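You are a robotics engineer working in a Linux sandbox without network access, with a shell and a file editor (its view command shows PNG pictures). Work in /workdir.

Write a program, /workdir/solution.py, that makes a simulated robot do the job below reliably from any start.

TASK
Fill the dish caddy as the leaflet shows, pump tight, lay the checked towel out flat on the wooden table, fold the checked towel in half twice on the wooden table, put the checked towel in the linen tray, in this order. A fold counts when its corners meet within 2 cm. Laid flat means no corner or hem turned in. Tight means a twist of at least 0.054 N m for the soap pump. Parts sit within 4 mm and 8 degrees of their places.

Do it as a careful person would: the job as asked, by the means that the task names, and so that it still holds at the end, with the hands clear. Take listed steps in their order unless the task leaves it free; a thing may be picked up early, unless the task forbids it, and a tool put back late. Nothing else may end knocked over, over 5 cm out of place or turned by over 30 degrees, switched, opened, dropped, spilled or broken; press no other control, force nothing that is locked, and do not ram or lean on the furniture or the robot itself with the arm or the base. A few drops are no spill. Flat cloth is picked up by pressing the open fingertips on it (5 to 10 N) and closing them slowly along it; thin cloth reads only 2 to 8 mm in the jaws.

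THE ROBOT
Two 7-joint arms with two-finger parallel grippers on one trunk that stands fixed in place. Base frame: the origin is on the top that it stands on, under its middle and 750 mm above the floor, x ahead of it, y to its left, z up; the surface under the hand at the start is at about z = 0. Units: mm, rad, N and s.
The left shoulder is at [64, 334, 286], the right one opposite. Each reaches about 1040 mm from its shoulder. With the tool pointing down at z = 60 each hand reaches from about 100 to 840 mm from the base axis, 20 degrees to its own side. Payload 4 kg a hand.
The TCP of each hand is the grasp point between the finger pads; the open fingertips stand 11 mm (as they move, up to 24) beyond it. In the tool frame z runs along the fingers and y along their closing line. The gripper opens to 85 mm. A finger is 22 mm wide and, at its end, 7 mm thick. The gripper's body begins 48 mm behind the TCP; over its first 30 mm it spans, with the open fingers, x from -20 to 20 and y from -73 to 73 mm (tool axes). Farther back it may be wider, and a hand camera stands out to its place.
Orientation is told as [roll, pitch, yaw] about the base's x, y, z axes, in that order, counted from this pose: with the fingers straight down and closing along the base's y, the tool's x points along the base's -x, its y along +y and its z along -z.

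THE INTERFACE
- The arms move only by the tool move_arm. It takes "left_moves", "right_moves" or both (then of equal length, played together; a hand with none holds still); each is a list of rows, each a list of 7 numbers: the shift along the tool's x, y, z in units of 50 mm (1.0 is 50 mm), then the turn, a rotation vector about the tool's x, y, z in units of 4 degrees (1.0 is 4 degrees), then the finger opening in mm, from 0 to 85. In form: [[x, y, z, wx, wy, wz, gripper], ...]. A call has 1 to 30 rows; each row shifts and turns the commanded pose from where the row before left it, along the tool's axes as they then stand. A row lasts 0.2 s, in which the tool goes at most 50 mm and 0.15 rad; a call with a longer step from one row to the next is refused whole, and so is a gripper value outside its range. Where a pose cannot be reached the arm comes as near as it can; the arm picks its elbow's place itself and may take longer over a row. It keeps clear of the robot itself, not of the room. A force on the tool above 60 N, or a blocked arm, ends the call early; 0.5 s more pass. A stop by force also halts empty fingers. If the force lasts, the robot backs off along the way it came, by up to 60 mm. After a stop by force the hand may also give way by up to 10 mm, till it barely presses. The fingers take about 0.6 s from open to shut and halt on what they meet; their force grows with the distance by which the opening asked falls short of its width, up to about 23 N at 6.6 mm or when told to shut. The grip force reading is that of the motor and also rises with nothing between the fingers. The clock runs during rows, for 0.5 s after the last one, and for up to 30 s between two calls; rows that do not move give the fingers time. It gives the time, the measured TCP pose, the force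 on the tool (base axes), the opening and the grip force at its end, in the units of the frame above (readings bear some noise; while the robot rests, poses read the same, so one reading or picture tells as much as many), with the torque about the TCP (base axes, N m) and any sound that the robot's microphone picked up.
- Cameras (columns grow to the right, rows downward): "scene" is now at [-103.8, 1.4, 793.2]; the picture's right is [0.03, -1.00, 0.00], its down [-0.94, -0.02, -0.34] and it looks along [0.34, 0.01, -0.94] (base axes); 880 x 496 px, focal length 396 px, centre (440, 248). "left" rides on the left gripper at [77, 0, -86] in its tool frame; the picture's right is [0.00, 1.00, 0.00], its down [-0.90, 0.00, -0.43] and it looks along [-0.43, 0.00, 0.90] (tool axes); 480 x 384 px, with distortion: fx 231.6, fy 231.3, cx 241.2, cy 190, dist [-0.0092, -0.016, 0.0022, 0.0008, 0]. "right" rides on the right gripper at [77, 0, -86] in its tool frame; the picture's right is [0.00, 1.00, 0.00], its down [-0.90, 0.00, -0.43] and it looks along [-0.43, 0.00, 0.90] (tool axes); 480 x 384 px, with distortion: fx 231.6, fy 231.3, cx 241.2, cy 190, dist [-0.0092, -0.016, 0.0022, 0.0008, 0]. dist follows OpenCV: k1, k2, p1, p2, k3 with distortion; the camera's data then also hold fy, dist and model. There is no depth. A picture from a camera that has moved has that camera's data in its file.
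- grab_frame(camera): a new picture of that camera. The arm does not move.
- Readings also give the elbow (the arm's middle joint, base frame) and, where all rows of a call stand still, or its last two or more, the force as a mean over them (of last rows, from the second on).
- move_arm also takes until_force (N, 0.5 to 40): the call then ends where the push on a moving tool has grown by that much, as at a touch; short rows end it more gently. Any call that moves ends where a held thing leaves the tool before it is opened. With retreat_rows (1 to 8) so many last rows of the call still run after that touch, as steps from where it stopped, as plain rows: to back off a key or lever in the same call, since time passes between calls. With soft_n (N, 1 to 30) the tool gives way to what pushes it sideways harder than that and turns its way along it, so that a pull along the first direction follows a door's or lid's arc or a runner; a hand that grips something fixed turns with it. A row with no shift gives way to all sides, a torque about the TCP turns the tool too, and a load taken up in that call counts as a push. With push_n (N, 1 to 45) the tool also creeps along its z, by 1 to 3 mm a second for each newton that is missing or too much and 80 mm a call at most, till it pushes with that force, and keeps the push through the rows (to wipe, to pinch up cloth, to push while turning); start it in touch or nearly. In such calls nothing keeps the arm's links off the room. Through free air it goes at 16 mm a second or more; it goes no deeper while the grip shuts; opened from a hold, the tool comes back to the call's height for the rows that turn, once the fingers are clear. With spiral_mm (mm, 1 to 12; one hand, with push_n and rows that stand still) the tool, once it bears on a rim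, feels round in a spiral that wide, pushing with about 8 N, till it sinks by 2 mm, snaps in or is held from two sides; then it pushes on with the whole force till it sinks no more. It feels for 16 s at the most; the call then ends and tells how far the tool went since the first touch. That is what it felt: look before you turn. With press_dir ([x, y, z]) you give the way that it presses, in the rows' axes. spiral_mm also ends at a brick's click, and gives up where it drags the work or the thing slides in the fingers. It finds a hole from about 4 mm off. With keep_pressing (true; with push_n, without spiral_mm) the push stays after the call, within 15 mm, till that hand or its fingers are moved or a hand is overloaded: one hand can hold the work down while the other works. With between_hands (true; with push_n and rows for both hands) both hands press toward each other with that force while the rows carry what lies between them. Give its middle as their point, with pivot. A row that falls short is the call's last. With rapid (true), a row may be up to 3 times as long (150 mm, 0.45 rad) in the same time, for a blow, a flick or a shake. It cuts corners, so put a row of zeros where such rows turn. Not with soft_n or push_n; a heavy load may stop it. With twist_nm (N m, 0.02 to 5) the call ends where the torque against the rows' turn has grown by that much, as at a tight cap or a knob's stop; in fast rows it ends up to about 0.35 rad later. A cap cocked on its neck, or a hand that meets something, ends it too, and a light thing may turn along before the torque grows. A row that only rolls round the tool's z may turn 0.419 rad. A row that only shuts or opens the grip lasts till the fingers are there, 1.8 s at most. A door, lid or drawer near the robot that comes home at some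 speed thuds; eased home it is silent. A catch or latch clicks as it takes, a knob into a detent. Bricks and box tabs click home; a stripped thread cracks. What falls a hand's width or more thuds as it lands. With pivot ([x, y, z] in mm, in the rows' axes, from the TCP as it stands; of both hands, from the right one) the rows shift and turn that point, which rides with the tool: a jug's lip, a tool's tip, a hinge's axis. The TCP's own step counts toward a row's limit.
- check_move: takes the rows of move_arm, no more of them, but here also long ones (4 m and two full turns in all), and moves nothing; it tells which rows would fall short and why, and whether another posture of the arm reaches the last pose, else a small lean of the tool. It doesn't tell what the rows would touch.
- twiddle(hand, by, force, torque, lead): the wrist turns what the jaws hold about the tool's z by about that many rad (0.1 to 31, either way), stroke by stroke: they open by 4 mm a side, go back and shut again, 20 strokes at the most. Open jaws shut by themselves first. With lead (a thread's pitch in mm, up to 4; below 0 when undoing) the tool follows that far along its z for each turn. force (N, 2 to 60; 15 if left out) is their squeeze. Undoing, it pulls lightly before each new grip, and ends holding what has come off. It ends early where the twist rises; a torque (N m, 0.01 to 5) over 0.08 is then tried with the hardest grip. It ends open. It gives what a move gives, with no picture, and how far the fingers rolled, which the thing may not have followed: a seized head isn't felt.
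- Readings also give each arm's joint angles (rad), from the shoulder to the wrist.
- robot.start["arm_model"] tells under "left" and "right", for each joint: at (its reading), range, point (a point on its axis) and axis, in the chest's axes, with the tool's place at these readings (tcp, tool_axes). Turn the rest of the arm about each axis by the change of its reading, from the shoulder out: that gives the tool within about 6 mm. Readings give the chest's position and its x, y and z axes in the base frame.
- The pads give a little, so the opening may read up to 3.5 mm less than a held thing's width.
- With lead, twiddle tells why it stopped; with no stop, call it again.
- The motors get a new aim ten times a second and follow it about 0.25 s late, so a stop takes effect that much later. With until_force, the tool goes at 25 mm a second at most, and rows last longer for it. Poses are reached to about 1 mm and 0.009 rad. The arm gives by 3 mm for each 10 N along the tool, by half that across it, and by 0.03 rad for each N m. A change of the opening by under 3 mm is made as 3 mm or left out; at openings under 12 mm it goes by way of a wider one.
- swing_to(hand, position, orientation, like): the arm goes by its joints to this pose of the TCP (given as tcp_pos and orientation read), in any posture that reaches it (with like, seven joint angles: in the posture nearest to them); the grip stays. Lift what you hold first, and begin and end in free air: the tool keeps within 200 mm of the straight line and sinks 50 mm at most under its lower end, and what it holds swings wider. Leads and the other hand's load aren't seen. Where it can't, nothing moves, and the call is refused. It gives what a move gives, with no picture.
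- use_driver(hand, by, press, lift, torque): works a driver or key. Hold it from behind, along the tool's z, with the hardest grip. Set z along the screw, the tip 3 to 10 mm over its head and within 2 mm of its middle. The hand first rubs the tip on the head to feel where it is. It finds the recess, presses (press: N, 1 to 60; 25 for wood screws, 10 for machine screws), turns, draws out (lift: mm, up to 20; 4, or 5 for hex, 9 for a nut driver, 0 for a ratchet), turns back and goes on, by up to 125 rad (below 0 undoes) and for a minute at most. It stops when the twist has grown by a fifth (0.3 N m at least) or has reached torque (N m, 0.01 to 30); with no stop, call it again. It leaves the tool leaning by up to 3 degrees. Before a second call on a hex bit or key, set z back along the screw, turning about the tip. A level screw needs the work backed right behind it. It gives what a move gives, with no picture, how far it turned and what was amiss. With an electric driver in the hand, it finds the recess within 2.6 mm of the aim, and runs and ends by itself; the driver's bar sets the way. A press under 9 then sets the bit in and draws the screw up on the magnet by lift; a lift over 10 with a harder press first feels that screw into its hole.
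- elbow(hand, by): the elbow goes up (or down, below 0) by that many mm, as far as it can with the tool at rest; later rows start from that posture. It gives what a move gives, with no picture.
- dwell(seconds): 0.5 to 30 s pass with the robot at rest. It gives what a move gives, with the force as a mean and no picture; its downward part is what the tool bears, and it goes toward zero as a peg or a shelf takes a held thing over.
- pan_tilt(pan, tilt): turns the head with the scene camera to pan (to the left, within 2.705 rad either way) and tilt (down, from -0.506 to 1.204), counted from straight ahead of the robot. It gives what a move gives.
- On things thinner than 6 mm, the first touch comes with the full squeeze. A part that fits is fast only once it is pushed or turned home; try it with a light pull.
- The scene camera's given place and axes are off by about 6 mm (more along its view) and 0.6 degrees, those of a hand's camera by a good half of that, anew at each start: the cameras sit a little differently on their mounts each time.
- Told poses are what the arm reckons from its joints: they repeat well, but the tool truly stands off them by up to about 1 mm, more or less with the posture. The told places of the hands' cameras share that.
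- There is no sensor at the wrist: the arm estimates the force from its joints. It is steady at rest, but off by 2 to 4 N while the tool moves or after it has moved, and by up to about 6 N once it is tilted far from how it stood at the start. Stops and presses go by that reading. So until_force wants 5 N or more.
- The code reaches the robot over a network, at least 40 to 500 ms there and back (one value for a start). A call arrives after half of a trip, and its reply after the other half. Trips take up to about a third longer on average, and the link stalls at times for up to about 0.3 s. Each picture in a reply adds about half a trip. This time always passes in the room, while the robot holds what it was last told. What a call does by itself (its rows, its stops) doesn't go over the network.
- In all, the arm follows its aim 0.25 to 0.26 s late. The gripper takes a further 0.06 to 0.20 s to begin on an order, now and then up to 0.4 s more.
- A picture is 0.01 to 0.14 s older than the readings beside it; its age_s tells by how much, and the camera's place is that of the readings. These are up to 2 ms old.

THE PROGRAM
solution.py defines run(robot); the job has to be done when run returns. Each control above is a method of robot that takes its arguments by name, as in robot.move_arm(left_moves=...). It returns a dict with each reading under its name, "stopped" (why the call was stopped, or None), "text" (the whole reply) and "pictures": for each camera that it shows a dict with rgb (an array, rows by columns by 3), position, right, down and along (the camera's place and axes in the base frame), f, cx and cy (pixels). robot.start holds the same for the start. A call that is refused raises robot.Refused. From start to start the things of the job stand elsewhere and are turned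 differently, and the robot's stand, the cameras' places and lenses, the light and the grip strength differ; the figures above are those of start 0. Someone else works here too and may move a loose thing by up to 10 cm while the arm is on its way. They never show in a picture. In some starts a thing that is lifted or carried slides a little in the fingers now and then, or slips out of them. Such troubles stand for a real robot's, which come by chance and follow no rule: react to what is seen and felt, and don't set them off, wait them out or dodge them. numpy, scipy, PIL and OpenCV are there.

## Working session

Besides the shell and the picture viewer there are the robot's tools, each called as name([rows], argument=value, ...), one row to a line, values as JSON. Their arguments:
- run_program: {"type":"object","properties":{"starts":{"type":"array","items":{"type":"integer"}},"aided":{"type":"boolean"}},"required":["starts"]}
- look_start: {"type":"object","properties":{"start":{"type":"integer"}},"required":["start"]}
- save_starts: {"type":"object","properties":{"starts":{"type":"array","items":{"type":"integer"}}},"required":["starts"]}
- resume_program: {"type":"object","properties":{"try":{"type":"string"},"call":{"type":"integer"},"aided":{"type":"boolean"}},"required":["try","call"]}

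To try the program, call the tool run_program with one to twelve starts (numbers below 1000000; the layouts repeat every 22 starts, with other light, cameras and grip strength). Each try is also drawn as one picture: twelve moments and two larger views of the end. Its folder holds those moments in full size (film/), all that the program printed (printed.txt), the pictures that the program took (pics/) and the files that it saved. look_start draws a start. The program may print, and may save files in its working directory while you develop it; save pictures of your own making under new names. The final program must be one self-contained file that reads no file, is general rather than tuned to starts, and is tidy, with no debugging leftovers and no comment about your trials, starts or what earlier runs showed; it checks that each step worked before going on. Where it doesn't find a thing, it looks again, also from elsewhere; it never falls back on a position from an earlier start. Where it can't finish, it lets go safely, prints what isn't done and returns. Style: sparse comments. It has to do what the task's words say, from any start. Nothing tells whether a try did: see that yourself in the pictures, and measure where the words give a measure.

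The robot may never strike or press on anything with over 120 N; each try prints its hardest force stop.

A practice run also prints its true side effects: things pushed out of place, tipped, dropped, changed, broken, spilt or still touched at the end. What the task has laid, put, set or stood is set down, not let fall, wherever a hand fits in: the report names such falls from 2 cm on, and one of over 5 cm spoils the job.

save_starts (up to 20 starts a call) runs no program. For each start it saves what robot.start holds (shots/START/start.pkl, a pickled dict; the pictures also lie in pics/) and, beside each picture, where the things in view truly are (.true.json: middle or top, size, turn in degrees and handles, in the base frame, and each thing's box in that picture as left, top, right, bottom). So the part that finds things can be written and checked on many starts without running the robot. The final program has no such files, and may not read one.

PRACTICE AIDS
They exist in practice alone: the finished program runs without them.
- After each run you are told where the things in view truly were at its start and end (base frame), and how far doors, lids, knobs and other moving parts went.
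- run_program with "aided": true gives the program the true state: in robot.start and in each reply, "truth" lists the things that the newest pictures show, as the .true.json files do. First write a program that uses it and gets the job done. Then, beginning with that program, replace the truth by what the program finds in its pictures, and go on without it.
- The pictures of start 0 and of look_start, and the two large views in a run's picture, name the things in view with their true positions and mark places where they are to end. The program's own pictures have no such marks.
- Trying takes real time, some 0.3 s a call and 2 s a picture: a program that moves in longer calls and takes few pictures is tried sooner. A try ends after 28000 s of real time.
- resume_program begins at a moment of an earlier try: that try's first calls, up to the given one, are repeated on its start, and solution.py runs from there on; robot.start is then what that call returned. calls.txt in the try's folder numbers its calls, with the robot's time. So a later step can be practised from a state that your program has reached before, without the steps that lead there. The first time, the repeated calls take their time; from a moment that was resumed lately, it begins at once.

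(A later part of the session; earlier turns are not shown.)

```bash
cd /workdir; cat dev/cloth.py; cat dev/run_flat.py dev/run_e.py dev/dbg.py dev/dbg2.py
```

```text
# ---------------------------------------------------------------- seeing the towel

LENGTH, BREADTH, CHECK = 492.0, 328.0, 33.0
PAD = LENGTH / 2, BREADTH / 2
DIAGONAL = math.hypot(LENGTH, BREADTH)


def tints(rgb, blur=0.8):
    """Log ratios that don't depend on brightness: green over red, and red over blue."""
    log = np.log(cv2.GaussianBlur(rgb.astype(np.float32), (0, 0), blur) + 8)
    return log[..., 1] - log[..., 0], log[..., 0] - log[..., 2]


def largest(mask):
    n, labels, stats, _ = cv2.connectedComponentsWithStats(mask.astype(np.uint8))
    return labels == 1 + np.argmax(stats[1:, cv2.CC_STAT_AREA]) if n > 1 else mask.astype(bool)


class Plan:
    """A picture laid onto a level plane: rows run along x, columns along y."""

    def __init__(self, view, low, high, res, z):
        self.low, self.high, self.res, self.z = vec(*low[:2]), high, res, z
        self.points = level_grid(low, high, res, z)
        uv = view.project(self.points).astype(np.float32)
        self.rgb = cv2.remap(view.rgb, uv[..., 0], uv[..., 1], cv2.INTER_LINEAR)
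        self.seen = view.sees(self.points)

    def sample(self, image, P):
        index = (np.asarray(P)[..., :2] - self.low) / self.res
        return ndimage.map_coordinates(image.astype(np.float32), np.moveaxis(index, -1, 0), order=1)

    def outline(self, mask):
        contours = cv2.findContours(mask.astype(np.uint8), cv2.RETR_EXTERNAL, cv2.CHAIN_APPROX_NONE)[0]
        c = max(contours, key=len)[:, 0]
        return self.points[c[:, 1], c[:, 0]]


class Corner:
    """A place to pinch: a tip, the way into the cloth and, at a true corner, its two hems."""

    def __init__(self, point, inward, hems=None, score=0.0):
        self.point, self.inward, self.hems, self.score = point, unit(inward), hems, score


def fit_line(points):
    middle = points.mean(0)
    _, s, vt = np.linalg.svd(points - middle, full_matrices=False)
    return middle, vt[0], s[1] / math.sqrt(len(points))


def crossing(p, d, q, e):
    return p + d * np.linalg.lstsq(np.c_[d, -e], q - p, rcond=None)[0][0]


class Cloth(Plan):
    """The towel as it lies on the table."""

    def __init__(self, view, low, high, res=1.5, z=2.0):
        super().__init__(view, low, high, res, z)
        self.green, warm = tints(self.rgb)
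        green = cv2.morphologyEx(((self.green > 0.3) & self.seen).astype(np.uint8), cv2.MORPH_OPEN, disc(1))
        body = largest(cv2.morphologyEx(green, cv2.MORPH_CLOSE, disc(14 / res)))
        if body.sum() * res ** 2 < 1500:
            raise Failed("the towel is not in sight")
        away = ndimage.distance_transform_edt(~body) * res
        white = np.percentile(warm[body & self.seen], 90)
        wood = warm[(away > 14) & (away < 60) & self.seen & (warm > white + 0.15)]
        limit = white + 0.45 * ((np.median(wood) if wood.size else white + 0.6) - white)
        mask = (((warm < limit) | (green > 0)) & (away < 15) & self.seen).astype(np.uint8)
        mask = cv2.morphologyEx(cv2.morphologyEx(mask, cv2.MORPH_CLOSE, disc(2)), cv2.MORPH_OPEN, disc(2))
        self.mask = ndimage.binary_fill_holes(largest(mask))
        self.area = self.mask.sum() * res ** 2
        self.edge = self.outline(self.mask)
        self.centre = self.points[self.mask].mean(0)
        self.corners = self.find_corners()

    def weave(self, point, a, b, size=62):
        """How well the checks run along a and b, undisturbed, in the square at point (0 to 1)."""
        t = np.arange(4, size, 2.0)
        P = point + t[:, None, None] * a + t[None, :, None] * b
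        if self.sample(self.seen, P).mean() < 0.9:
            return 0.0
        patch = self.sample(self.green, P)
        patch = (patch - patch.mean()) / (np.linalg.norm(patch - patch.mean()) + 1e-6)
        period, phase = (g.reshape(-1, 1) for g in np.meshgrid(CHECK * vec(0.9, 1, 1.1, 1.2), np.arange(0, 1, 0.05)))
        stripes = np.clip((np.abs((t / period - phase) % 1 - 0.5) - 0.15) * 8 + 0.5, 0, 1)
        along_a, along_b = (stripes[np.argmax(stripes @ (m - m.mean()) / stripes.std(1))]
                            for m in (patch.mean(1), patch.mean(0)))
        model = np.outer(along_a, along_b)
        return float(np.sum(patch * model) / (np.linalg.norm(model - model.mean()) + 1e-6))

    def tips(self, span=30):
        """Indices of the outline's sharpest outward points."""
        k = int(span / self.res / 1.15)
        chord = (np.roll(self.edge, k, 0) + np.roll(self.edge, -k, 0)) / 2
        sharp = np.linalg.norm(chord - self.edge, axis=1) * (self.sample(self.mask, chord) > 0.5)
        peaks = (sharp == ndimage.maximum_filter1d(sharp, 2 * k, mode="wrap")) & (sharp > 0.35 * span)
        return np.flatnonzero(peaks)

    def find_corners(self):
        """The towel's own corners that lie flat and free: square, straight and true to the weave."""
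        found, steps = [], np.arange(1, int(70 / self.res))
        clear = cv2.erode(self.seen.astype(np.uint8), disc(3), borderValue=0)
        for i in self.tips():
            tip, lines = self.edge[i], []
            for way in (1, -1):
                side = self.edge[(i + way * steps) % len(self.edge)]
                r = np.linalg.norm(side - tip, axis=1)
                side = side[(r > 7) & (r < 52)]
                if len(side) > 12 and r.max() > 48 and self.sample(clear, side).mean() > 0.9:
                    middle, d, rms = fit_line(side)
                    lines.append((middle, d * np.sign(d @ (middle - tip)), rms))
            if len(lines) < 2:
                continue
            (p, a, rms_a), (q, b, rms_b) = lines
            point = crossing(p, a, q, b)
            if max(rms_a, rms_b) < 2.2 and abs(a @ b) < 0.34 and norm(point - tip) < 9:
                score = self.weave(point, a, b)
                if score > 0.68 and all(norm(point - c.point) > 20 for c in found):
                    found.append(Corner(point, a + b, (a, b), score))
        return found

    def extremity(self, way, near=None):
        """The outline's farthest point along a direction, as a place to pinch."""
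        edge = self.edge if near is None else self.edge[np.linalg.norm(self.edge - near, axis=1) < 90]
        if not len(edge):
            raise Failed("the towel is not where it was")
        point = edge[np.argmax(edge @ way)]
        around = self.points[self.mask & (np.linalg.norm(self.points - point, axis=-1) < 45)]
        return Corner(point, around.mean(0) - point)

    def corner_near(self, point, reach):
        near = [c for c in self.corners if norm(c.point - point) < reach]
        return min(near, key=lambda c: norm(c.point - point), default=None)

    def long_hems(self):
        """Pairs of corners (left one first) with a long hem stretched between them."""
        pairs = []
        for a in self.corners:
            for b in self.corners:
                d = a.point - b.point
                if d[1] > 0 and -65 < norm(d) - LENGTH < 20 and \
                        max(h @ unit(d) for h in b.hems) > 0.9 and max(-h @ unit(d) for h in a.hems) > 0.9:
                    pairs.append((a, b))
        return sorted(pairs, key=lambda pair: -norm(pair[0].point - pair[1].point))

    def hem_from(self, corner, way):
        """The far end of the straight piece of outline that leaves a corner along one of its hems."""
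        start = np.argmin(np.linalg.norm(self.edge - corner.point, axis=1))
        walk = np.roll(self.edge, -start, 0) - corner.point
        walk = walk if walk[20] @ way > walk[-20] @ way else walk[::-1]
        end = 30
        while end < len(walk) // 2:
            middle, d, _ = fit_line(walk[:end])
            if np.abs(np.cross(walk[:end + 5] - middle, d)[:, 2]).max() > 7:
                break
            end += 5
        return corner.point + walk[end - 1]

    def rectangle(self, size):
        """The corners of a towel that lies as a rectangle of this size, in a ring that begins with a long side."""
        ring = [at_height(p, self.z) for p in cv2.boxPoints(cv2.minAreaRect(self.edge[:, :2].astype(np.float32)))]
        ring = np.roll(ring, int(norm(ring[0] - ring[1]) < norm(ring[1] - ring[2])), 0)
        if max(abs(norm(ring[i] - ring[i + 1]) - size[i]) for i in (0, 1)) < 40:
            lines, stray = [], []
            for a, b in zip(ring, np.roll(ring, -1, 0)):
                along, off = (self.edge - a) @ unit(b - a), np.abs(np.cross(self.edge - a, unit(b - a))[:, 2])
                side = self.edge[(np.abs(along / norm(b - a) - 0.5) < 0.4) & (off < 45)]
                lines.append(fit_line(side if len(side) > 20 else np.array([a, b]))[:2])
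            ring = np.array([crossing(*lines[i - 1], *lines[i]) for i in range(4)])
            polygon = ring[:, :2].astype(np.float32)
            stray = [abs(cv2.pointPolygonTest(polygon, (float(x), float(y)), True)) for x, y, _ in self.edge[::2]]
            excess = np.linalg.norm(ring - np.roll(ring, -1, 0), axis=1) - np.tile(size, 2)
            note('rect', size, excess, 'stray %.1f'%np.percentile(stray, 98))
            if np.abs(excess).max() < 13 and np.percentile(stray, 98) < 8:
                return ring
        raise Failed("the towel's edges do not meet")

    def lies_flat(self):
        try:
            return all(self.corner_near(p, 12) for p in self.rectangle((LENGTH, BREADTH)))
        except Failed:
            return False

    def has_moved(self, view):
        """Whether a newer picture shows green where there was none."""
        green = tints(Plan(view, self.low, self.high, self.res, self.z).rgb)[0] > 0.3
        before = cv2.dilate((self.green > 0.2).astype(np.uint8), disc(2)) > 0
        note('moved? %.3f'%(np.sum(green & ~before)/(green.sum()+1)))
        return np.sum(green & ~before) > 0.08 * green.sum() + 150
ROUNDS=8
def rest(towel):
    cloth=towel.flatten(); print('FLAT')
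    cloth=towel.fold(cloth,(LENGTH,BREADTH),towel.middle,38,8)
    cloth=towel.fold(cloth,(BREADTH,LENGTH/2),towel.middle-185,62,14)
    towel.tray.slide(towel.tray.home); towel.tray.aside=False
    towel.stow(towel.tray.find()[0]); towel.survey(420)
def run(robot):
    rig=Rig(robot); rig.fly({'left':(vec(380,300,300),down(-1.57))},300)
    caddy=Caddy(rig); caddy.find_station()
    towel=Towel(rig,caddy.station.p[1]+515)
    try:
        rig.call('pan_tilt',pan=0,tilt=1.1)
        towel.tray.true_scene_camera()
        towel.tray.slide(Thing(TRAY,(385,towel.middle+415,0))); towel.tray.aside=True
        towel.find_brink()
        rest(towel)
    except Failed as why: print('FAILED',why)
def setup(robot):
    rig=Rig(robot); t=Towel(rig,-45); t.brink=566
    rig.offset['scene']=vec(-0.9,-3.4,-2.3,9.4,-2.9,-3.); t.tray.aside=True; t.tray.home=Thing(TRAY,(382,102,0)); return t
def run(robot):
    global INSET,SWEEP,ROUNDS
    t=setup(robot); ROUNDS=1
    lf=Cloth.lies_flat; Cloth.lies_flat=lambda s:lf(s) and False
    for INSET,SWEEP in ((32,30),(32,30),(42,34),(42,34),(26,30),(26,30)):
        note('VARIANT',INSET,SWEEP)
        try: t.flatten()
        except Failed as e: pass
    t.survey().lies_flat()


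def spy(cls,name,show):
    f=getattr(cls,name)
    def g(self,*a,**k):
        r=f(self,*a,**k)
        try: show(self,a,k,r)
        except Exception as e: note('spy',name,repr(e))
        return r
    setattr(cls,name,g)
np.set_printoptions(precision=1,suppress=True,linewidth=200)
def T(t): return 'None' if t is None else f'{t.p} t{math.degrees(t.tilt()):.0f} s{t.score:.2f}'
LOG=open('log.txt','w')
def note(*a): LOG.write(' '.join(map(str,a))+'\n'); LOG.flush()
N=[0]
def _call(s,a,k,r):
    N[0]+=1
    if k.get('until_force')==11 and r: note('  MET',s.pos('right'),s.force('right'),r[:20])
    if a[0]=='twiddle' and (r or s.now['strokes']>1): note('  tw',s.now['fingers rolled'],s.now['strokes'],s.pos('right'),r)
    opts={x:(round(v,2) if isinstance(v,float) else v) for x,v in k.items() if 'moves' not in x and x not in ('press_dir','like','position','orientation')}
    if a[0]!='twiddle' and (r or (opts and 'twist_nm' not in opts and 'push_n' not in opts and 'pan' not in opts)) and not ('until_force' in k and (not r or 'as was asked' in r)) and not (a[0]=='elbow' and k['by']<80):
        hs=[h for h in HANDS if h+'_moves' in k or k.get('hand')==h]
        extra=[l[:160] for l in s.now['text'].split('\n') if (':' not in l[:32] or 'sound' in l) and 'joints allow' not in l]
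        note('  #%d t%.0f'%(N[0],s.now['t']),a[0],opts,*[f"{h[0]}{s.pos(h)} F{s.force(h)} w{s.width(h)}/{s.now[h+'_grip_force']}" for h in hs],(r or '').replace('the force on the tool changed by as much as was asked; the commanded pose now lies on the','TOUCH')[:110],*extra)
spy(Rig,'call',_call)
spy(Rig,'look',lambda s,a,k,r:N.__setitem__(0,N[0]+1))
if 'Caddy' in globals():
    spy(Caddy,'find_station',lambda s,a,k,r:note('station',T(s.station),s.rig.offset['right']))
    spy(Caddy,'search',lambda s,a,k,r:note('found',a[0].name,T(r)))
    spy(Caddy,'take',lambda s,a,k,r:note('took #%d'%N[0],a[0].name,'w',s.rig.width('right'),s.rig.now['right_grip_force'],'held',r.p,rotvec(r.R)*57.3))
    spy(Caddy,'align',lambda s,a,k,r:note('align #%d'%N[0],r.p-a[1].p,rotvec(r.R@a[1].R.T)*57.3,'seat',s.seat(a[0]).p,'el',s.rig.now['right_elbow'][2],'UNSEEN'*(r is a[1])))
    spy(Caddy,'lower',lambda s,a,k,r:note('lower %.1f'%r,s.rig.pos('right')))
    spy(Caddy,'inspect',lambda s,a,k,r:note('inspect #%d'%N[0],a[0].name,r,T(s.things[a[0].name]),s.things[a[0].name].p-s.seat(a[0]).p,'yaw %.0f'%math.degrees(heading(s.things[a[0].name].R[:,0])),'caddy',s.caddy.p,'%.1f'%math.degrees(heading(s.caddy.R[:,0]))))
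    spy(Caddy,'holding',lambda s,a,k,r:r or note('EMPTY',s.rig.width('right'),s.rig.grip['right'],s.rig.now['right_grip_force']))

def tw(rig,tag):
    r=rig.robot.grab_frame(camera='scene'); N[0]+=1
    for t in r.get('truth',[]):
        if t['name']=='checked towel':
            c=np.array(t['own_corners']);note(tag,'#%d t%.0f'%(N[0],rig.now['t']),c.astype(int).tolist(),'open',t['lies_open'],'top',t['top_z'],np.linalg.norm(c-np.roll(c,1,0),axis=1).round().astype(int)); return t
_look=Rig.look
def look(s,camera):
    pass
    g=s.robot.grab_frame
    def keep(**k):
        s.last=g(**k); return s.last
    s.robot.grab_frame=keep
    try: return _look(s,camera)
    finally: s.robot.grab_frame=g
try: Rig.look=look
except Exception: pass
def tru(rig,name):
    return next((t for t in getattr(rig,'last',{}).get('truth',[]) if t['name']==name),None)
def _see(s,a,k,r):
    t=tru(s.rig,'checked towel'); more=[]
    if t:
        c=np.array(t['own_corners']); g=[round(norm(c[i]-c[j])) for i,j in itertools.combinations(range(4),2) if norm(c[i]-c[j])<70]
        more=['TRUE',c.astype(int).tolist(),t['lies_open'],t['top_z'],*(['GAPS',g] if g else [])]
    note('see #%d t%.0f'%(N[0],s.rig.now['t']),'a%.2f'%(r.area/LENGTH/BREADTH),[c.point[:2].round().astype(int).tolist() for c in r.corners],*more)
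spy(Towel,'see',_see)
def enter(cls,name,show):
    f=getattr(cls,name)
    def g(self,*a,**k):
        show(self,a,k); return f(self,*a,**k)
    setattr(cls,name,g)
for n in ('spread','lay_out','draw_out','fold','stow'): enter(Towel,n,lambda s,a,k,n=n:note('>>',n,'#%d'%N[0]))
_pinch=Hold.pinch
def pinch(s,*a):
    try: return _pinch(s,*a)
    finally: note('pinch #%d'%N[0],*[f"{h[0]}{p.point[:2].round()} y{math.degrees(s.twist[h]+s.bearing):.0f} w{s.rig.width(h)}/{s.rig.now[h+'_grip_force']}" for h,p in s.spots.items()])
Hold.pinch=pinch
spy(Hold,'stretch',lambda s,a,k,r:note('stretched %.0f'%(2*s.half+10)))
spy(Towel,'find_brink',lambda s,a,k,r:note('brink',s.brink))
spy(Tray,'find',lambda s,a,k,r:note('tray #%d'%N[0],r[0].p,'%.1f s%.2f'%(math.degrees(heading(r[0].R[:,1])),r[0].score),*([tru(s.rig,'linen tray')[x] for x in ('centre','yaw')] if tru(s.rig,'linen tray') else ())))
spy(Tray,'true_scene_camera',lambda s,a,k,r:note('scene',s.rig.offset['scene'],'right',s.rig.offset['right']))
def print(*a): note('>>',*a)

_move=Rig.move
def move(s,goals,*a,**k):
    try: return _move(s,goals,*a,**k)
    except Failed as e:
        if 'fell short' in str(e): note('  SHORT #%d'%N[0],*[f'{h[0]} goal{p} at{s.pos(h)} dR{norm(rotvec(s.axes(h).T@R)):.2f} q{s.joints(h)}' for h,(p,R) in goals.items()],[l[:150] for l in s.now['text'].split('\n') if ':' not in l[:32]])
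        raise
Rig.move=move

_hm=Cloth.has_moved
Cloth.has_moved=lambda s,v:(note('chk #%d'%N[0]),_hm(s,v))[1]
```

```bash
cd /workdir; cat dev/shapes.py dev/parts.py
```

```text
# ---------------------------------------------------------------- rigid things

def box(size, middle=(0, 0, 0)):
    return np.array([(x, y, z) for x in (-1, 1) for y in (-1, 1) for z in (-1, 1)]) * vec(*size) / 2 + middle


def lathe(*rings, middle=(0, 0, 0), sides=32):
    """Points of a round solid from (radius, height) pairs."""
    return np.array([r * flat(a) + z * UP for r, z in rings for a in np.arange(sides) * 2 * math.pi / sides]) + middle


def pillow(size, radius, middle=(0, 0, 0)):
    """Points of a box with round edges."""
    return np.array([c + radius * unit(np.sign(c) * d) for c in box(vec(*size) - 2 * radius)
                     for d in itertools.product((0, 1), repeat=3) if any(d)]) + middle


def frame(size, middle):
    return box((*size, 0), middle)[[0, 2, 6, 4]]


class Shape:
    """Convex solids, each with a tone, and closed lines that show on their tops."""

    def __init__(self, solids, marks=(), spacing=4.5):
        self.corners = np.vstack([points for points, _ in solids])
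        self.tones = [tone for _, tone in solids]
        self.planes, self.cores, edges = [], [], []
        for k, (points, _) in enumerate(solids):
            hull = spatial.ConvexHull(points)
            self.planes.append(np.unique(hull.equations.round(5), axis=0))
            self.cores.append(points.mean(0) + 0.55 * (points[::len(points) // 17 | 1] - points.mean(0)))
            normal = hull.equations[:, :3]
            for i, (face, near) in enumerate(zip(hull.simplices, hull.neighbors)):
                edges += [(*points[np.delete(face, n)], normal[i], normal[j], k)
                          for n, j in enumerate(near) if j > i and normal[i] @ normal[j] < 0.9999]
        edges += [(a, b, UP, 0 * UP, -1) for line in marks for a, b in zip(line, np.roll(line, 1, 0))]
        samples = [(a + (b - a) * (i + 0.5) / n, (b - a) / n, one, other, vec(k, 0, 0))
                   for a, b, one, other, k in edges for n in [math.ceil(norm(b - a) / spacing)] for i in range(n)]
        self.point, self.step, self.one, self.other, owner = np.array(samples).transpose(1, 0, 2)
        self.owner = owner[:, 0].astype(int)
        self.sharp = np.sum(self.one * self.other, 1) < 0.8


class Thing:
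    """A shape at a place."""

    def __init__(self, shape, p=(0, 0, 0), R=np.eye(3)):
        self.shape, self.p, self.R, self.score = shape, np.array(p, float), R, 0.0

    def world(self, P):
        return self.p + np.asarray(P) @ self.R.T

    def own(self, P):
        return (P - self.p) @ self.R

    def nudged(self, x):
        return Thing(self.shape, self.p + x[:3], rot(x[3:6] / 1000) @ self.R)

    def on(self, frame):
        return Thing(self.shape, frame.world(self.p), frame.R @ self.R)

    def within(self, frame):
        return Thing(self.shape, frame.own(self.p), frame.R.T @ self.R)

    def tilt(self):
        return math.acos(np.clip(self.R[2, 2], -1, 1))

    def distance(self, P):
        P = self.own(P)
        return np.min([(P @ planes[:, :3].T + planes[:, 3]).max(-1) for planes in self.shape.planes], 0)

    def hides(self, P, eye):
        P, eye, hidden = self.own(P), self.own(eye), np.zeros(len(P), bool)
        for planes in self.shape.planes:
            start = P @ planes[:, :3].T + planes[:, 3] + 0.15
            slope = (eye - P) @ planes[:, :3].T + 1e-9
            cut = -start / slope
            hidden |= np.where(slope < 0, cut, 0).max(1).clip(0) < np.where(slope > 0, cut, 1).min(1)
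        return hidden

    def contour(self, eye, others=()):
        """Which edge samples show from the eye, and which of them bound their solid."""
        s = self.shape
        to = self.own(eye) - s.point
        one, other = np.sum(s.one * to, 1) > 0, np.sum(s.other * to, 1) > 0
        index = np.flatnonzero((one != other) | (one & other & s.sharp))
        for thing in (self, *others):
            index = index[~thing.hides(self.world(s.point[index]), eye)]
        return index, (one != other)[index] & (s.owner[index] >= 0)


def ramp(x, low, high):
    return np.clip((x - low) / (high - low), 0, 1)


def features(view):
    """A picture's shades for finding edges, and how much each pixel looks like each tone."""
    c = cv2.GaussianBlur(view.rgb.astype(np.float32), (0, 0), 0.6)
    log = np.log(c + 8)
    light, red, yellow, blue = log.mean(2), log[..., 0] - log[..., 1], log[..., 1] - log[..., 2], log[..., 2].copy()
    grey, usual = ramp(yellow, 0.3, 0.18) * ramp(red, 0.35, 0.2), np.median(light[view.free > 0])
    return {"shades": np.dstack([c.mean(2), c[..., 0] - c[..., 1], c[..., 2] - c[..., 1]]),
            "grey": grey,
            "cream": ramp(light - usual, 0, 0.35) * grey,
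            "slate": ramp(light - usual, 0.15, -0.25) * grey,
            "white": ramp(cv2.morphologyEx(blue, cv2.MORPH_TOPHAT, disc(9)), 0.1, 0.4) * grey,
            "black": ramp(light, 4.5, 3.8) * ramp(red, 0.5, 0.3),
            "wood": ramp(yellow, 0.14, 0.26) * ramp(red, 0.65, 0.5),
            "pink": ramp(red, 0.18, 0.32) * ramp(yellow, 0.12, 0.02),
            "orange": ramp(red, 0.36, 0.56) * ramp(yellow, 0.05, 0.2)}


def pick(image, uv):
    uv = uv.astype(np.float32)
    return cv2.remap(image, uv[..., 0], uv[..., 1], cv2.INTER_LINEAR)


class Match:
    """A thing's contour in a picture, each sample snapped to the best edge across it."""

    def __init__(self, thing, view, reach, others=()):
        s, f = thing.shape, features(view)
        index, bounding = thing.contour(view.pos, others)
        seen = view.sees(thing.world(s.point[index]))
        index, bounding = index[seen], bounding[seen]
        self.view, self.own = view, s.point[index]
        P = thing.world(self.own)
        self.uv = view.project(P)
        t = view.project(P + s.step[index] @ thing.R.T) - self.uv
        length = np.linalg.norm(t, axis=1) + 1e-6
        t /= length[:, None]
        self.normal = np.c_[t[:, 1], -t[:, 0]]
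        inside = view.project(thing.world(np.array([c.mean(0) for c in s.cores])[s.owner[index]]))
        self.normal *= np.sign(np.sum(self.normal * (self.uv - inside), 1) + 1e-9)[:, None]
        self.length = length * ((P - view.pos) @ view.R[:, 2]) / view.f[0]
        self.off = self.strength = np.zeros(len(index))
        if not len(index):
            return
        steps = np.arange(-reach - 1.5, reach + 1.6, 0.5)
        line = self.uv[:, None] + steps[:, None] * self.normal[:, None]
        shades = sum(pick(f["shades"], line + a * t[:, None]) for a in (-1, 0, 1)) / 3
        edge = np.linalg.norm(shades[:, 2:] - shades[:, :-2], axis=2) / (shades[..., 0].mean(1, keepdims=True) + 15)
        liking = np.sqrt(edge) * np.exp(-(steps[1:-1] / reach) ** 2)
        for k, tone in enumerate(s.tones):
            rows = bounding & (s.owner[index] == k)
            if rows.any():
                within, without = (pick(f[tone], line[rows, 1:-1] + d * self.normal[rows, None]) for d in (-1.5, 1.5))
                liking[rows] *= 0.3 + 0.3 * within + np.maximum(within - without, 0)
        peak = (edge[:, 1:-1] >= edge[:, 2:]) & (edge[:, 1:-1] >= edge[:, :-2])
        k = np.argmax(liking[:, 1:-1] * peak, 1) + 1
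        a, b, c = (edge[np.arange(len(k)), k + d] for d in (-1, 0, 1))
        self.off = np.clip(steps[k + 1] + 0.25 * (a - c) / np.minimum(a - 2 * b + c, -1e-9), -reach, reach)
        self.strength = peak.any(1) * b * b / (b * b + 0.05 ** 2)

    def misses(self, thing):
        return np.sum((self.view.project(thing.world(self.own)) - self.uv) * self.normal, 1) - self.off


def settle(place, spread, views, others=(), reaches=(6, 4, 3, 2, 1.5)):
    """The parameters x, each of a likely size `spread`, with which the thing place(x) fits the pictures."""
    x, spread = np.zeros(len(spread)), np.array(spread, float)
    for reach in reaches:
        matches = [Match(place(x), view, reach, others) for view in views]
        weight = np.concatenate([m.strength * m.length for m in matches]) / 30
        misses = [np.concatenate([m.misses(thing) for m in matches])
                  for thing in map(place, [x, *(x + np.eye(len(x)) * 1e-3)])]
        r, J, dx = misses[0], (np.array(misses[1:]) - misses[0]).T / 1e-3, 0 * x
        for _ in range(5):
            w = weight / (1 + ((r + J @ dx) / (reach / 2.5)) ** 2) ** 2
            dx = -np.linalg.solve(J.T @ (J * w[:, None]) + np.diag(spread ** -2), J.T @ (w * r) + x / spread ** 2)
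        x = x + dx
    return rate(place(x), views, others)


def rate(thing, views, others=()):
    """Scores a thing from 0 to 1 by the edges and tones at its place."""
    matches = [Match(thing, view, 2, others) for view in views]
    length = np.concatenate([m.length for m in matches])
    edges = length @ np.concatenate([m.strength * np.exp(-m.off ** 2) for m in matches]) / (length.sum() + 40)
    tones = []
    for core, tone in zip(thing.shape.cores, thing.shape.tones):
        P, values = thing.world(core), []
        for view in views:
            seen = view.sees(P) & ~np.any([o.hides(P, view.pos) for o in others], 0)
            values += list(pick(features(view)[tone], view.project(P)[None])[0][seen])
        tones += [np.mean(values)] if values else []
    thing.score = float(edges * math.sqrt(np.mean(tones))) if tones else 0.0
    return thing


def refine(thing, views, others=(), spread=(10, 10, 6, 150, 150, 200)):
    return settle(thing.nudged, spread, views, others)


class Evidence:
    """The edges and tones of several pictures, gathered in a block of space over the table."""

    STOREY, WAYS = 4.0, 8

    def __init__(self, views, low, high, tones, res=2.5, top=108):
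        self.low, self.res = vec(*low[:2], 0), res
        self.grid = level_grid(low, high, res, 0)
        levels = np.arange(0, top, self.STOREY)
        self.edges = np.zeros((len(levels), self.WAYS, *self.grid.shape[:2]), np.float32)
        self.tones = {tone: np.zeros_like(self.edges[:, 0]) for tone in tones}
        for k, z in enumerate(levels):
            count = np.zeros(self.grid.shape[:2], np.float32)
            for view in views:
                uv, seen = view.project(self.grid + z * UP), view.sees(self.grid + z * UP)
                shades = pick(features(view)["shades"], uv)
                gx, gy = (g / (cv2.blur(shades[..., 0], (5, 5))[..., None] + 15) for g in np.gradient(shades, axis=(0, 1)))
                xx, yy, xy = ((a * b).sum(2) for a, b in ((gx, gx), (gy, gy), (gx, gy)))
                for way in range(self.WAYS):
                    a = 2 * math.pi * way / self.WAYS
                    across = np.maximum((yy - xx) * math.cos(a) - 2 * xy * math.sin(a) - 0.5 * (xx + yy), 0)
                    self.edges[k, way] += seen * cv2.dilate(across / (across + 0.06 ** 2 + 0.1 * (xx + yy)), disc(1))
                for tone in tones:
                    self.tones[tone][k] += seen * pick(features(view)[tone], uv)
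                count += seen
            for volume in (self.edges, *self.tones.values()):
                volume[k] /= np.maximum(count, min(2, len(views)))

    def gather(self, layers, P, weights):
        total = np.zeros(self.grid.shape[:2], np.float32)
        nx, ny = total.shape
        for layer, (i, j), w in zip(layers, np.rint(P[:, :2] / self.res).astype(int), weights / np.sum(weights)):
            if abs(i) < nx and abs(j) < ny:
                total[max(-i, 0):nx - max(i, 0), max(-j, 0):ny - max(j, 0)] += \
                    w * layer[max(i, 0):nx + min(i, 0), max(j, 0):ny + min(j, 0)]
        return total

    def level(self, P):
        return np.clip(np.rint(P[:, 2] / self.STOREY).astype(int), 0, len(self.edges) - 1)

    def guesses(self, shape, rests, count):
        """The likeliest poses of a shape among its ways to rest: (axes, turns about the vertical, floors)."""
        found = []
        for rest, yaws, floors in rests:
            index = Thing(shape, R=rest).contour(UP * 5000)[0]
            step = shape.step[index] @ rest.T
            index = index[np.abs(step[:, 2]) < 0.7 * np.linalg.norm(step, axis=1)]
            index = index[::len(index) // 90 + 1]
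            for yaw, floor in itertools.product(yaws, floors):
                R = rz(yaw) @ rest
                thing = Thing(shape, UP * (floor - (shape.corners @ R[2]).min()), R)
                P, step = thing.world(shape.point[index]), shape.step[index] @ R.T
                ways = np.rint(np.arctan2(step[:, 1], step[:, 0]) / math.pi * self.WAYS).astype(int) % self.WAYS
                score = self.gather([self.edges[k, w] for k, w in zip(self.level(P), ways)], P, np.linalg.norm(step, axis=1))
                cores = [(thing.world(core[::2]), tone) for core, tone in zip(shape.cores, shape.tones)]
                P = np.vstack([core for core, _ in cores])
                score *= self.gather([self.tones[tone][k] for core, tone in cores for k in self.level(core)], P, np.ones(len(P)))
                for _ in range(2):
                    i, j = np.unravel_index(np.argmax(score), score.shape)
                    found.append(Thing(shape, thing.p + self.grid[i, j], R))
                    found[-1].score = float(score[i, j])
                    score[max(i - 6, 0):i + 7, max(j - 6, 0):j + 7] = 0
        best = []
        for thing in sorted(found, key=lambda t: -t.score):
            if len(best) < count and sum(norm(thing.p - b.p) < 20 for b in best) < 0.6 * count:
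                best.append(thing)
        return best


# ---------------------------------------------------------------- the caddy and its parts

def turns(period, step):
    return np.radians(np.arange(0, period, step))


def tipped(degrees, roll=0):
    return rot([0, math.radians(degrees), 0]) @ rz(math.radians(roll))


RING, SLOT, POCKET = vec(0, -64.5, 14), vec(0, -4.3, 14), vec(0, 67.9, 14)
FLOORS = (0, 8)
HOLE = vec(130, 75, 70)
BOARD_SOLIDS = [(box((320, 220, 8), (105.4, 0, 4)), "grey"), (box((24, 24, 62), HOLE - 31 * UP), "grey")]
POST = Shape(BOARD_SOLIDS[1:], [lathe((3.5, 0), middle=HOLE, sides=12)], spacing=2)
CADDY_SOLIDS = [(box((78, 126.5, 28), (0, 35.75, 22)), "cream"), (box((78, 71.5, 6), (0, -63.25, 11)), "cream"),
                (lathe((32.3, 0), (32.3, 13.8), middle=RING), "cream")]
OPENINGS = [frame((67, 31), SLOT + 22 * UP), frame((48.2, 48.2), POCKET + 22 * UP), lathe((28.3, 13.8), middle=RING)]
BOARD, CADDY, STATION = Shape(BOARD_SOLIDS), Shape(CADDY_SOLIDS, OPENINGS), Shape(BOARD_SOLIDS + CADDY_SOLIDS, OPENINGS)
# What stands round the board: the leaflet behind the caddy, the wall and the table.
SURROUNDINGS = Shape([(np.vstack([box((250, 520, 0), (-190, -90, 0)), box((60, 520, 0), (-240, -90, 280))]), None),
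                      (box((900, 20, 900), (100, -365, 450)), None), (box((1200, 1200, 20), (100, 0, -10)), None)],
                     spacing=500)


Grasp = collections.namedtuple("Grasp", "p R width rank")


def grasps(sides, holds, leans=range(-60, 61, 10)):
    """Tool poses in a part's frame, from (heading, width there) and (height between the pads, tips beyond it)."""
    return [Grasp(height * UP + (beyond - tip_length(width)) * R[:, 2], R, width, rank)
            for yaw, width in sides for lean in leans for R in [down(yaw, math.radians(lean))]
            for rank, (height, beyond) in enumerate(holds)]


def all_round(width, step=15):
    return [(a, width) for a in turns(360, step)]


# rests: (axes, turns about the vertical, heights of the floor); rims: how far above its seat it may catch;
# alike: turns that leave a seated part the same; shoves: more grasps, for moving it to where there is room.
# gropes: where to feel for the opening, as mm across and along the jaws' line and a swing about that line.
RINGS = [(0, 0), (0, 0), (1.3, 0), (-1.3, 0), (0, 1.2), (0, -1.2), (0, 0), (2.5, 0), (-2.5, 0), (1.2, 1.2), (-1.2, -1.2),
         (-1.2, 1.2), (1.2, -1.2), (0, 0), (3.7, 0), (-3.7, 0), (0, 2.4), (0, -2.4)]
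SWINGS = [(0, along, 0.014 * k) for along, n in ((0, 6), (0.8, 3), (-0.8, 3)) for k in sorted(range(-n, n + 1), key=abs)]
Part = collections.namedtuple("Part", "name shape rests seat rims alike grasps shoves gropes", defaults=[RINGS])
ROUND = [rz(a) for a in turns(360, 15)]
SQUARE = [rz(a) for a in turns(360, 90)]
LYING = (-105, -90, 90, 105)
CUP = Part(
    "drip cup", Shape([(lathe((27.2, -15), (27.7, 15.4)), "grey")], [lathe((25.3, 15.4))]),
    [(tipped(0), [0], FLOORS), (tipped(15), turns(360, 45), [0]), (tipped(90), turns(360, 15), FLOORS)],
    RING + 15 * UP, [14], ROUND, grasps(all_round(55), [(8, 5), (12, 2)]), grasps(all_round(55), [(0, 8)], LYING))
BRUSH = Part(
    "palm brush", Shape([(lathe((21.2, -33), (21.2, -10.5)), "wood"), (lathe((22, -10.5), (22, 0)), "wood"),
                         (lathe((9.5, 0), (15.6, 14), (16, 27), (10, 33)), "wood")]),
    [(tipped(0), [0], FLOORS), (tipped(19), turns(360, 30), [0]), (tipped(90), turns(360, 15), FLOORS)],
    RING + 37 * UP, [26], ROUND, grasps(all_round(32), [(21, 11), (21, 6)]), grasps(all_round(44), [(-8, 8)], LYING))
SPONGE = Part(
    "sponge", Shape([(pillow((63.6, 27.6, 51.4), 3.5), "pink")]),
    [(tipped(*t), turns(180, 10), FLOORS) for t in ((0, 0), (90, 0), (90, 90))] +
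    [(tipped(*t), turns(360, 12), [0]) for t in ((14, 90), (10, 0))],
    SLOT + 26 * UP, [22], SQUARE[::2], grasps(list(zip(turns(360, 90), (28, 64, 28, 64))), [(12, 11), (14, 4)]),
    grasps(list(zip(turns(360, 90), (28, 64, 28, 64))), [(0, 7), (14, 7)], LYING))
FLASK = Part(
    "flask", Shape([(pillow((45.8, 45.8, 80), 4, (0, 0, -8.5)), "orange"), (lathe((11, 31.5), (11, 48.2)), "orange")],
                   [lathe((7, 48.2))]),
    [(tipped(0), turns(90, 10), FLOORS), (tipped(12), turns(360, 15), [0]), (tipped(90), turns(360, 10), FLOORS)],
    POCKET + 48.5 * UP, [22], SQUARE, grasps(all_round(46, 90), [(12, 14), (16, 8)]),
    grasps(all_round(46, 90), [(-8, 10), (12, 10), (-28, 10)], LYING) + grasps(all_round(22, 30), [(41, 6)], [0]))
PUMP_TOP = [lathe((14.7, -8.8), (14.7, 8.8), sides=20), lathe((4.2, 8.8), (4.2, 25.3), sides=12),
            lathe((8.6, 25.3), (8.6, 34.7), sides=16), box((24, 6, 6), (20, 0, 31))]
STANDING_PUMP = Shape([(solid, "slate") for solid in PUMP_TOP])
PUMP = Part(
    "pump", Shape([*((solid, "black") for solid in PUMP_TOP), (lathe((2.7, -68.5), (2.7, -8.8), sides=12), "white")]),
    [(tipped(t, roll), turns(360, 8), FLOORS) for t in (80, 92, 113) for roll in (-70, 70)] +
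    [(tipped(90, 180), turns(360, 8), FLOORS)],
    POCKET + 100 * UP, [65, 6], [rz(-0.07)], grasps(all_round(30, 10), [(0, 7), (0, 4)], (0, 20, 30, 40, 50, 60)),
    grasps(all_round(30, 10), [(0, 6), (-8, 6), (8, 6)], (-115, -90, -70, 70, 90, 115)) +
    grasps(all_round(5, 10), [(-23, 6), (-33, 6), (-45, 6), (-58, 6)], (-115, -90, 90, 115)))
# A lying pump is first stood in the post on the board, to be taken from above.
PARKED_PUMP = PUMP._replace(seat=HOLE + 8.8 * UP, rims=[60], alike=ROUND, gropes=SWINGS)
PARTS = CUP, BRUSH, SPONGE, FLASK, PUMP


@functools.lru_cache(maxsize=None)
def hand_cloud(width):
    """Points on the fingers, palm, camera and wrist."""
    fine = [Shape([(block, None)], spacing=5 if i < 2 else 9).point for i, block in enumerate(hand_blocks(width))]
    camera = Shape([(box((62, 50, 50), (69, 0, -98)), None)], spacing=9).point
    wrist = lathe(*((44 if z > -170 else 52, z) for z in range(-95, -360, -22)), sides=16)
    return np.vstack([*fine, camera, wrist])


def room(points, things, enough=20.0):
    """The least distance from these points to these things."""
    least = enough
    for thing in things:
        low, high = thing.shape.corners.min(0) - enough, thing.shape.corners.max(0) + enough
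        own = thing.own(points)
        near = np.all((own > low) & (own < high), 1)
        if near.any():
            least = min(least, float(thing.distance(points[near]).min()))
    return least


def hand_room(p, R, widths, things):
    """The room round a hand that comes along its fingers to this pose, and opens or shuts there."""
    stages = [(0, w) for w in widths] + [(back, max(widths)) for back in (20, 45)]
    return room(np.vstack([p + (hand_cloud(w) - back * UP) @ R.T for back, w in stages]), things)


def eye(target, yaw, distance, slant=0.0):
    """The tool's pose that shows the target in the clear part of its picture, `slant` off the vertical."""
    R = down(yaw, slant - 0.18)
    return target - distance * (flat(yaw) * math.sin(slant) - UP * math.cos(slant)) - R @ LENS, R


def strain(R, gap):
    """What a tool pose costs: by its slant and its lack of room."""
    slant = 1 + R[2, 2]
    return slant + 4 * slant ** 2 + 4 * R[2, 1] ** 2 + 3 * math.exp(-gap / 2.5)


def awkward(arm, p, R):
    """A cost for leaning the hand so that the wrist comes round the shoulder, where the elbow sinks."""
    return 3 * max(R[:, 2] @ flat(heading(p - arm.point[0])), 0) + 2 * max(R[1, 2], 0) * (p[0] < 330)


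def plan(arm, choices, starts, ends, others):
    """The best way to bring a part from where it is to one of the ends: (start, grasp, opening, end), or None."""
    options = []
    for start, grasp in itertools.product(starts, choices):
        p, R = start.world(grasp.p), start.R @ grasp.R
        if R[2, 2] > -0.4 or abs(R[2, 1]) > 0.3 or room(p + hand_cloud(grasp.width + 5) @ R.T, [start]) < 1:
            continue
        for opening, cost in ((grasp.width + 18, 0), (grasp.width + 9, 0.4)):
            gap = hand_room(p, R, (grasp.width, opening), others)
            if gap > 1.5:
                cost += strain(R, gap) + 0.3 * grasp.rank + (grasp.width < 10)
                options += [(cost + strain(S, 20) + 0.08 * abs(spin_between(R, S)) + 4 * max(S[2, 0], 0),
                             start, grasp, opening, end)
                            for end in ends for S in [end.R @ grasp.R] if S[2, 2] < -0.45 and S[2, 0] < 0.45]
                break

    @functools.lru_cache(maxsize=None)
    def reaches(*pose):
        p, R = vec(*pose[:3]), np.reshape(pose[3:], (3, 3))
        return all(arm.solve(p + offset, R)[1] > 0.07 for offset in (0, 70 * UP, -70 * R[:, 2]))

    best = math.inf, None
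    for cost, start, grasp, opening, end in sorted(options, key=lambda o: o[0]):
        if cost > best[0] - 0.3:
            break
        poses = [(thing.world(grasp.p), thing.R @ grasp.R) for thing in (start, end)]
        if all(reaches(*p.round(), *R.round(3).flat) for p, R in poses):
            gap = hand_room(*poses[1], (grasp.width, grasp.width + 10), others)
            cost += 1.5 * math.exp(-gap / 2.5) + sum(awkward(arm, *pose) for pose in poses)
            if gap > 1.5 and cost < best[0]:
                best = cost, (start, grasp, opening, end)
    return best[1]


def plan_part(arm, part, thing, seat, station, others):
    """A plan into the seat or, failing that, to a free spot on the board from which there is one."""
    def both_ways(t):
        return [t, Thing(t.shape, t.p, t.R @ tipped(180))] if part is SPONGE else [t]

    seats = [Thing(part.shape, seat.p, seat.R @ turn) for turn in part.alike]
    direct = plan(arm, part.grasps, both_ways(thing), seats, others)
    if direct:
        return direct, True
    axis = thing.R[:, 2]
    level = rot(unit(np.cross(UP, axis)) * ((thing.tilt() > 0.8) * math.pi / 2 - thing.tilt())) @ thing.R
    spots = [station.world((x, y, 8)) for x in (200, 160, 120) for y in (-45, -15, 15)]
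    for spot, yaw in itertools.product(sorted(spots, key=lambda s: -room(s[None] + 20 * UP, others[3:], 110))[:3],
                                       (0.7, 1.2, -1.4, 2.4, -2.4)):
        R = rz(yaw - heading(axis)) @ level
        end = Thing(part.shape, spot - UP * (part.shape.corners @ R[2]).min(), R)
        if room(end.world(part.shape.point), others[3:]) > 10 and plan(arm, part.grasps, both_ways(end), seats, others):
            shove = plan(arm, part.grasps + part.shoves, [thing], [end], others)
            if shove:
                return shove, False
    raise Failed(f"there is no room to take the {part.name}")
```

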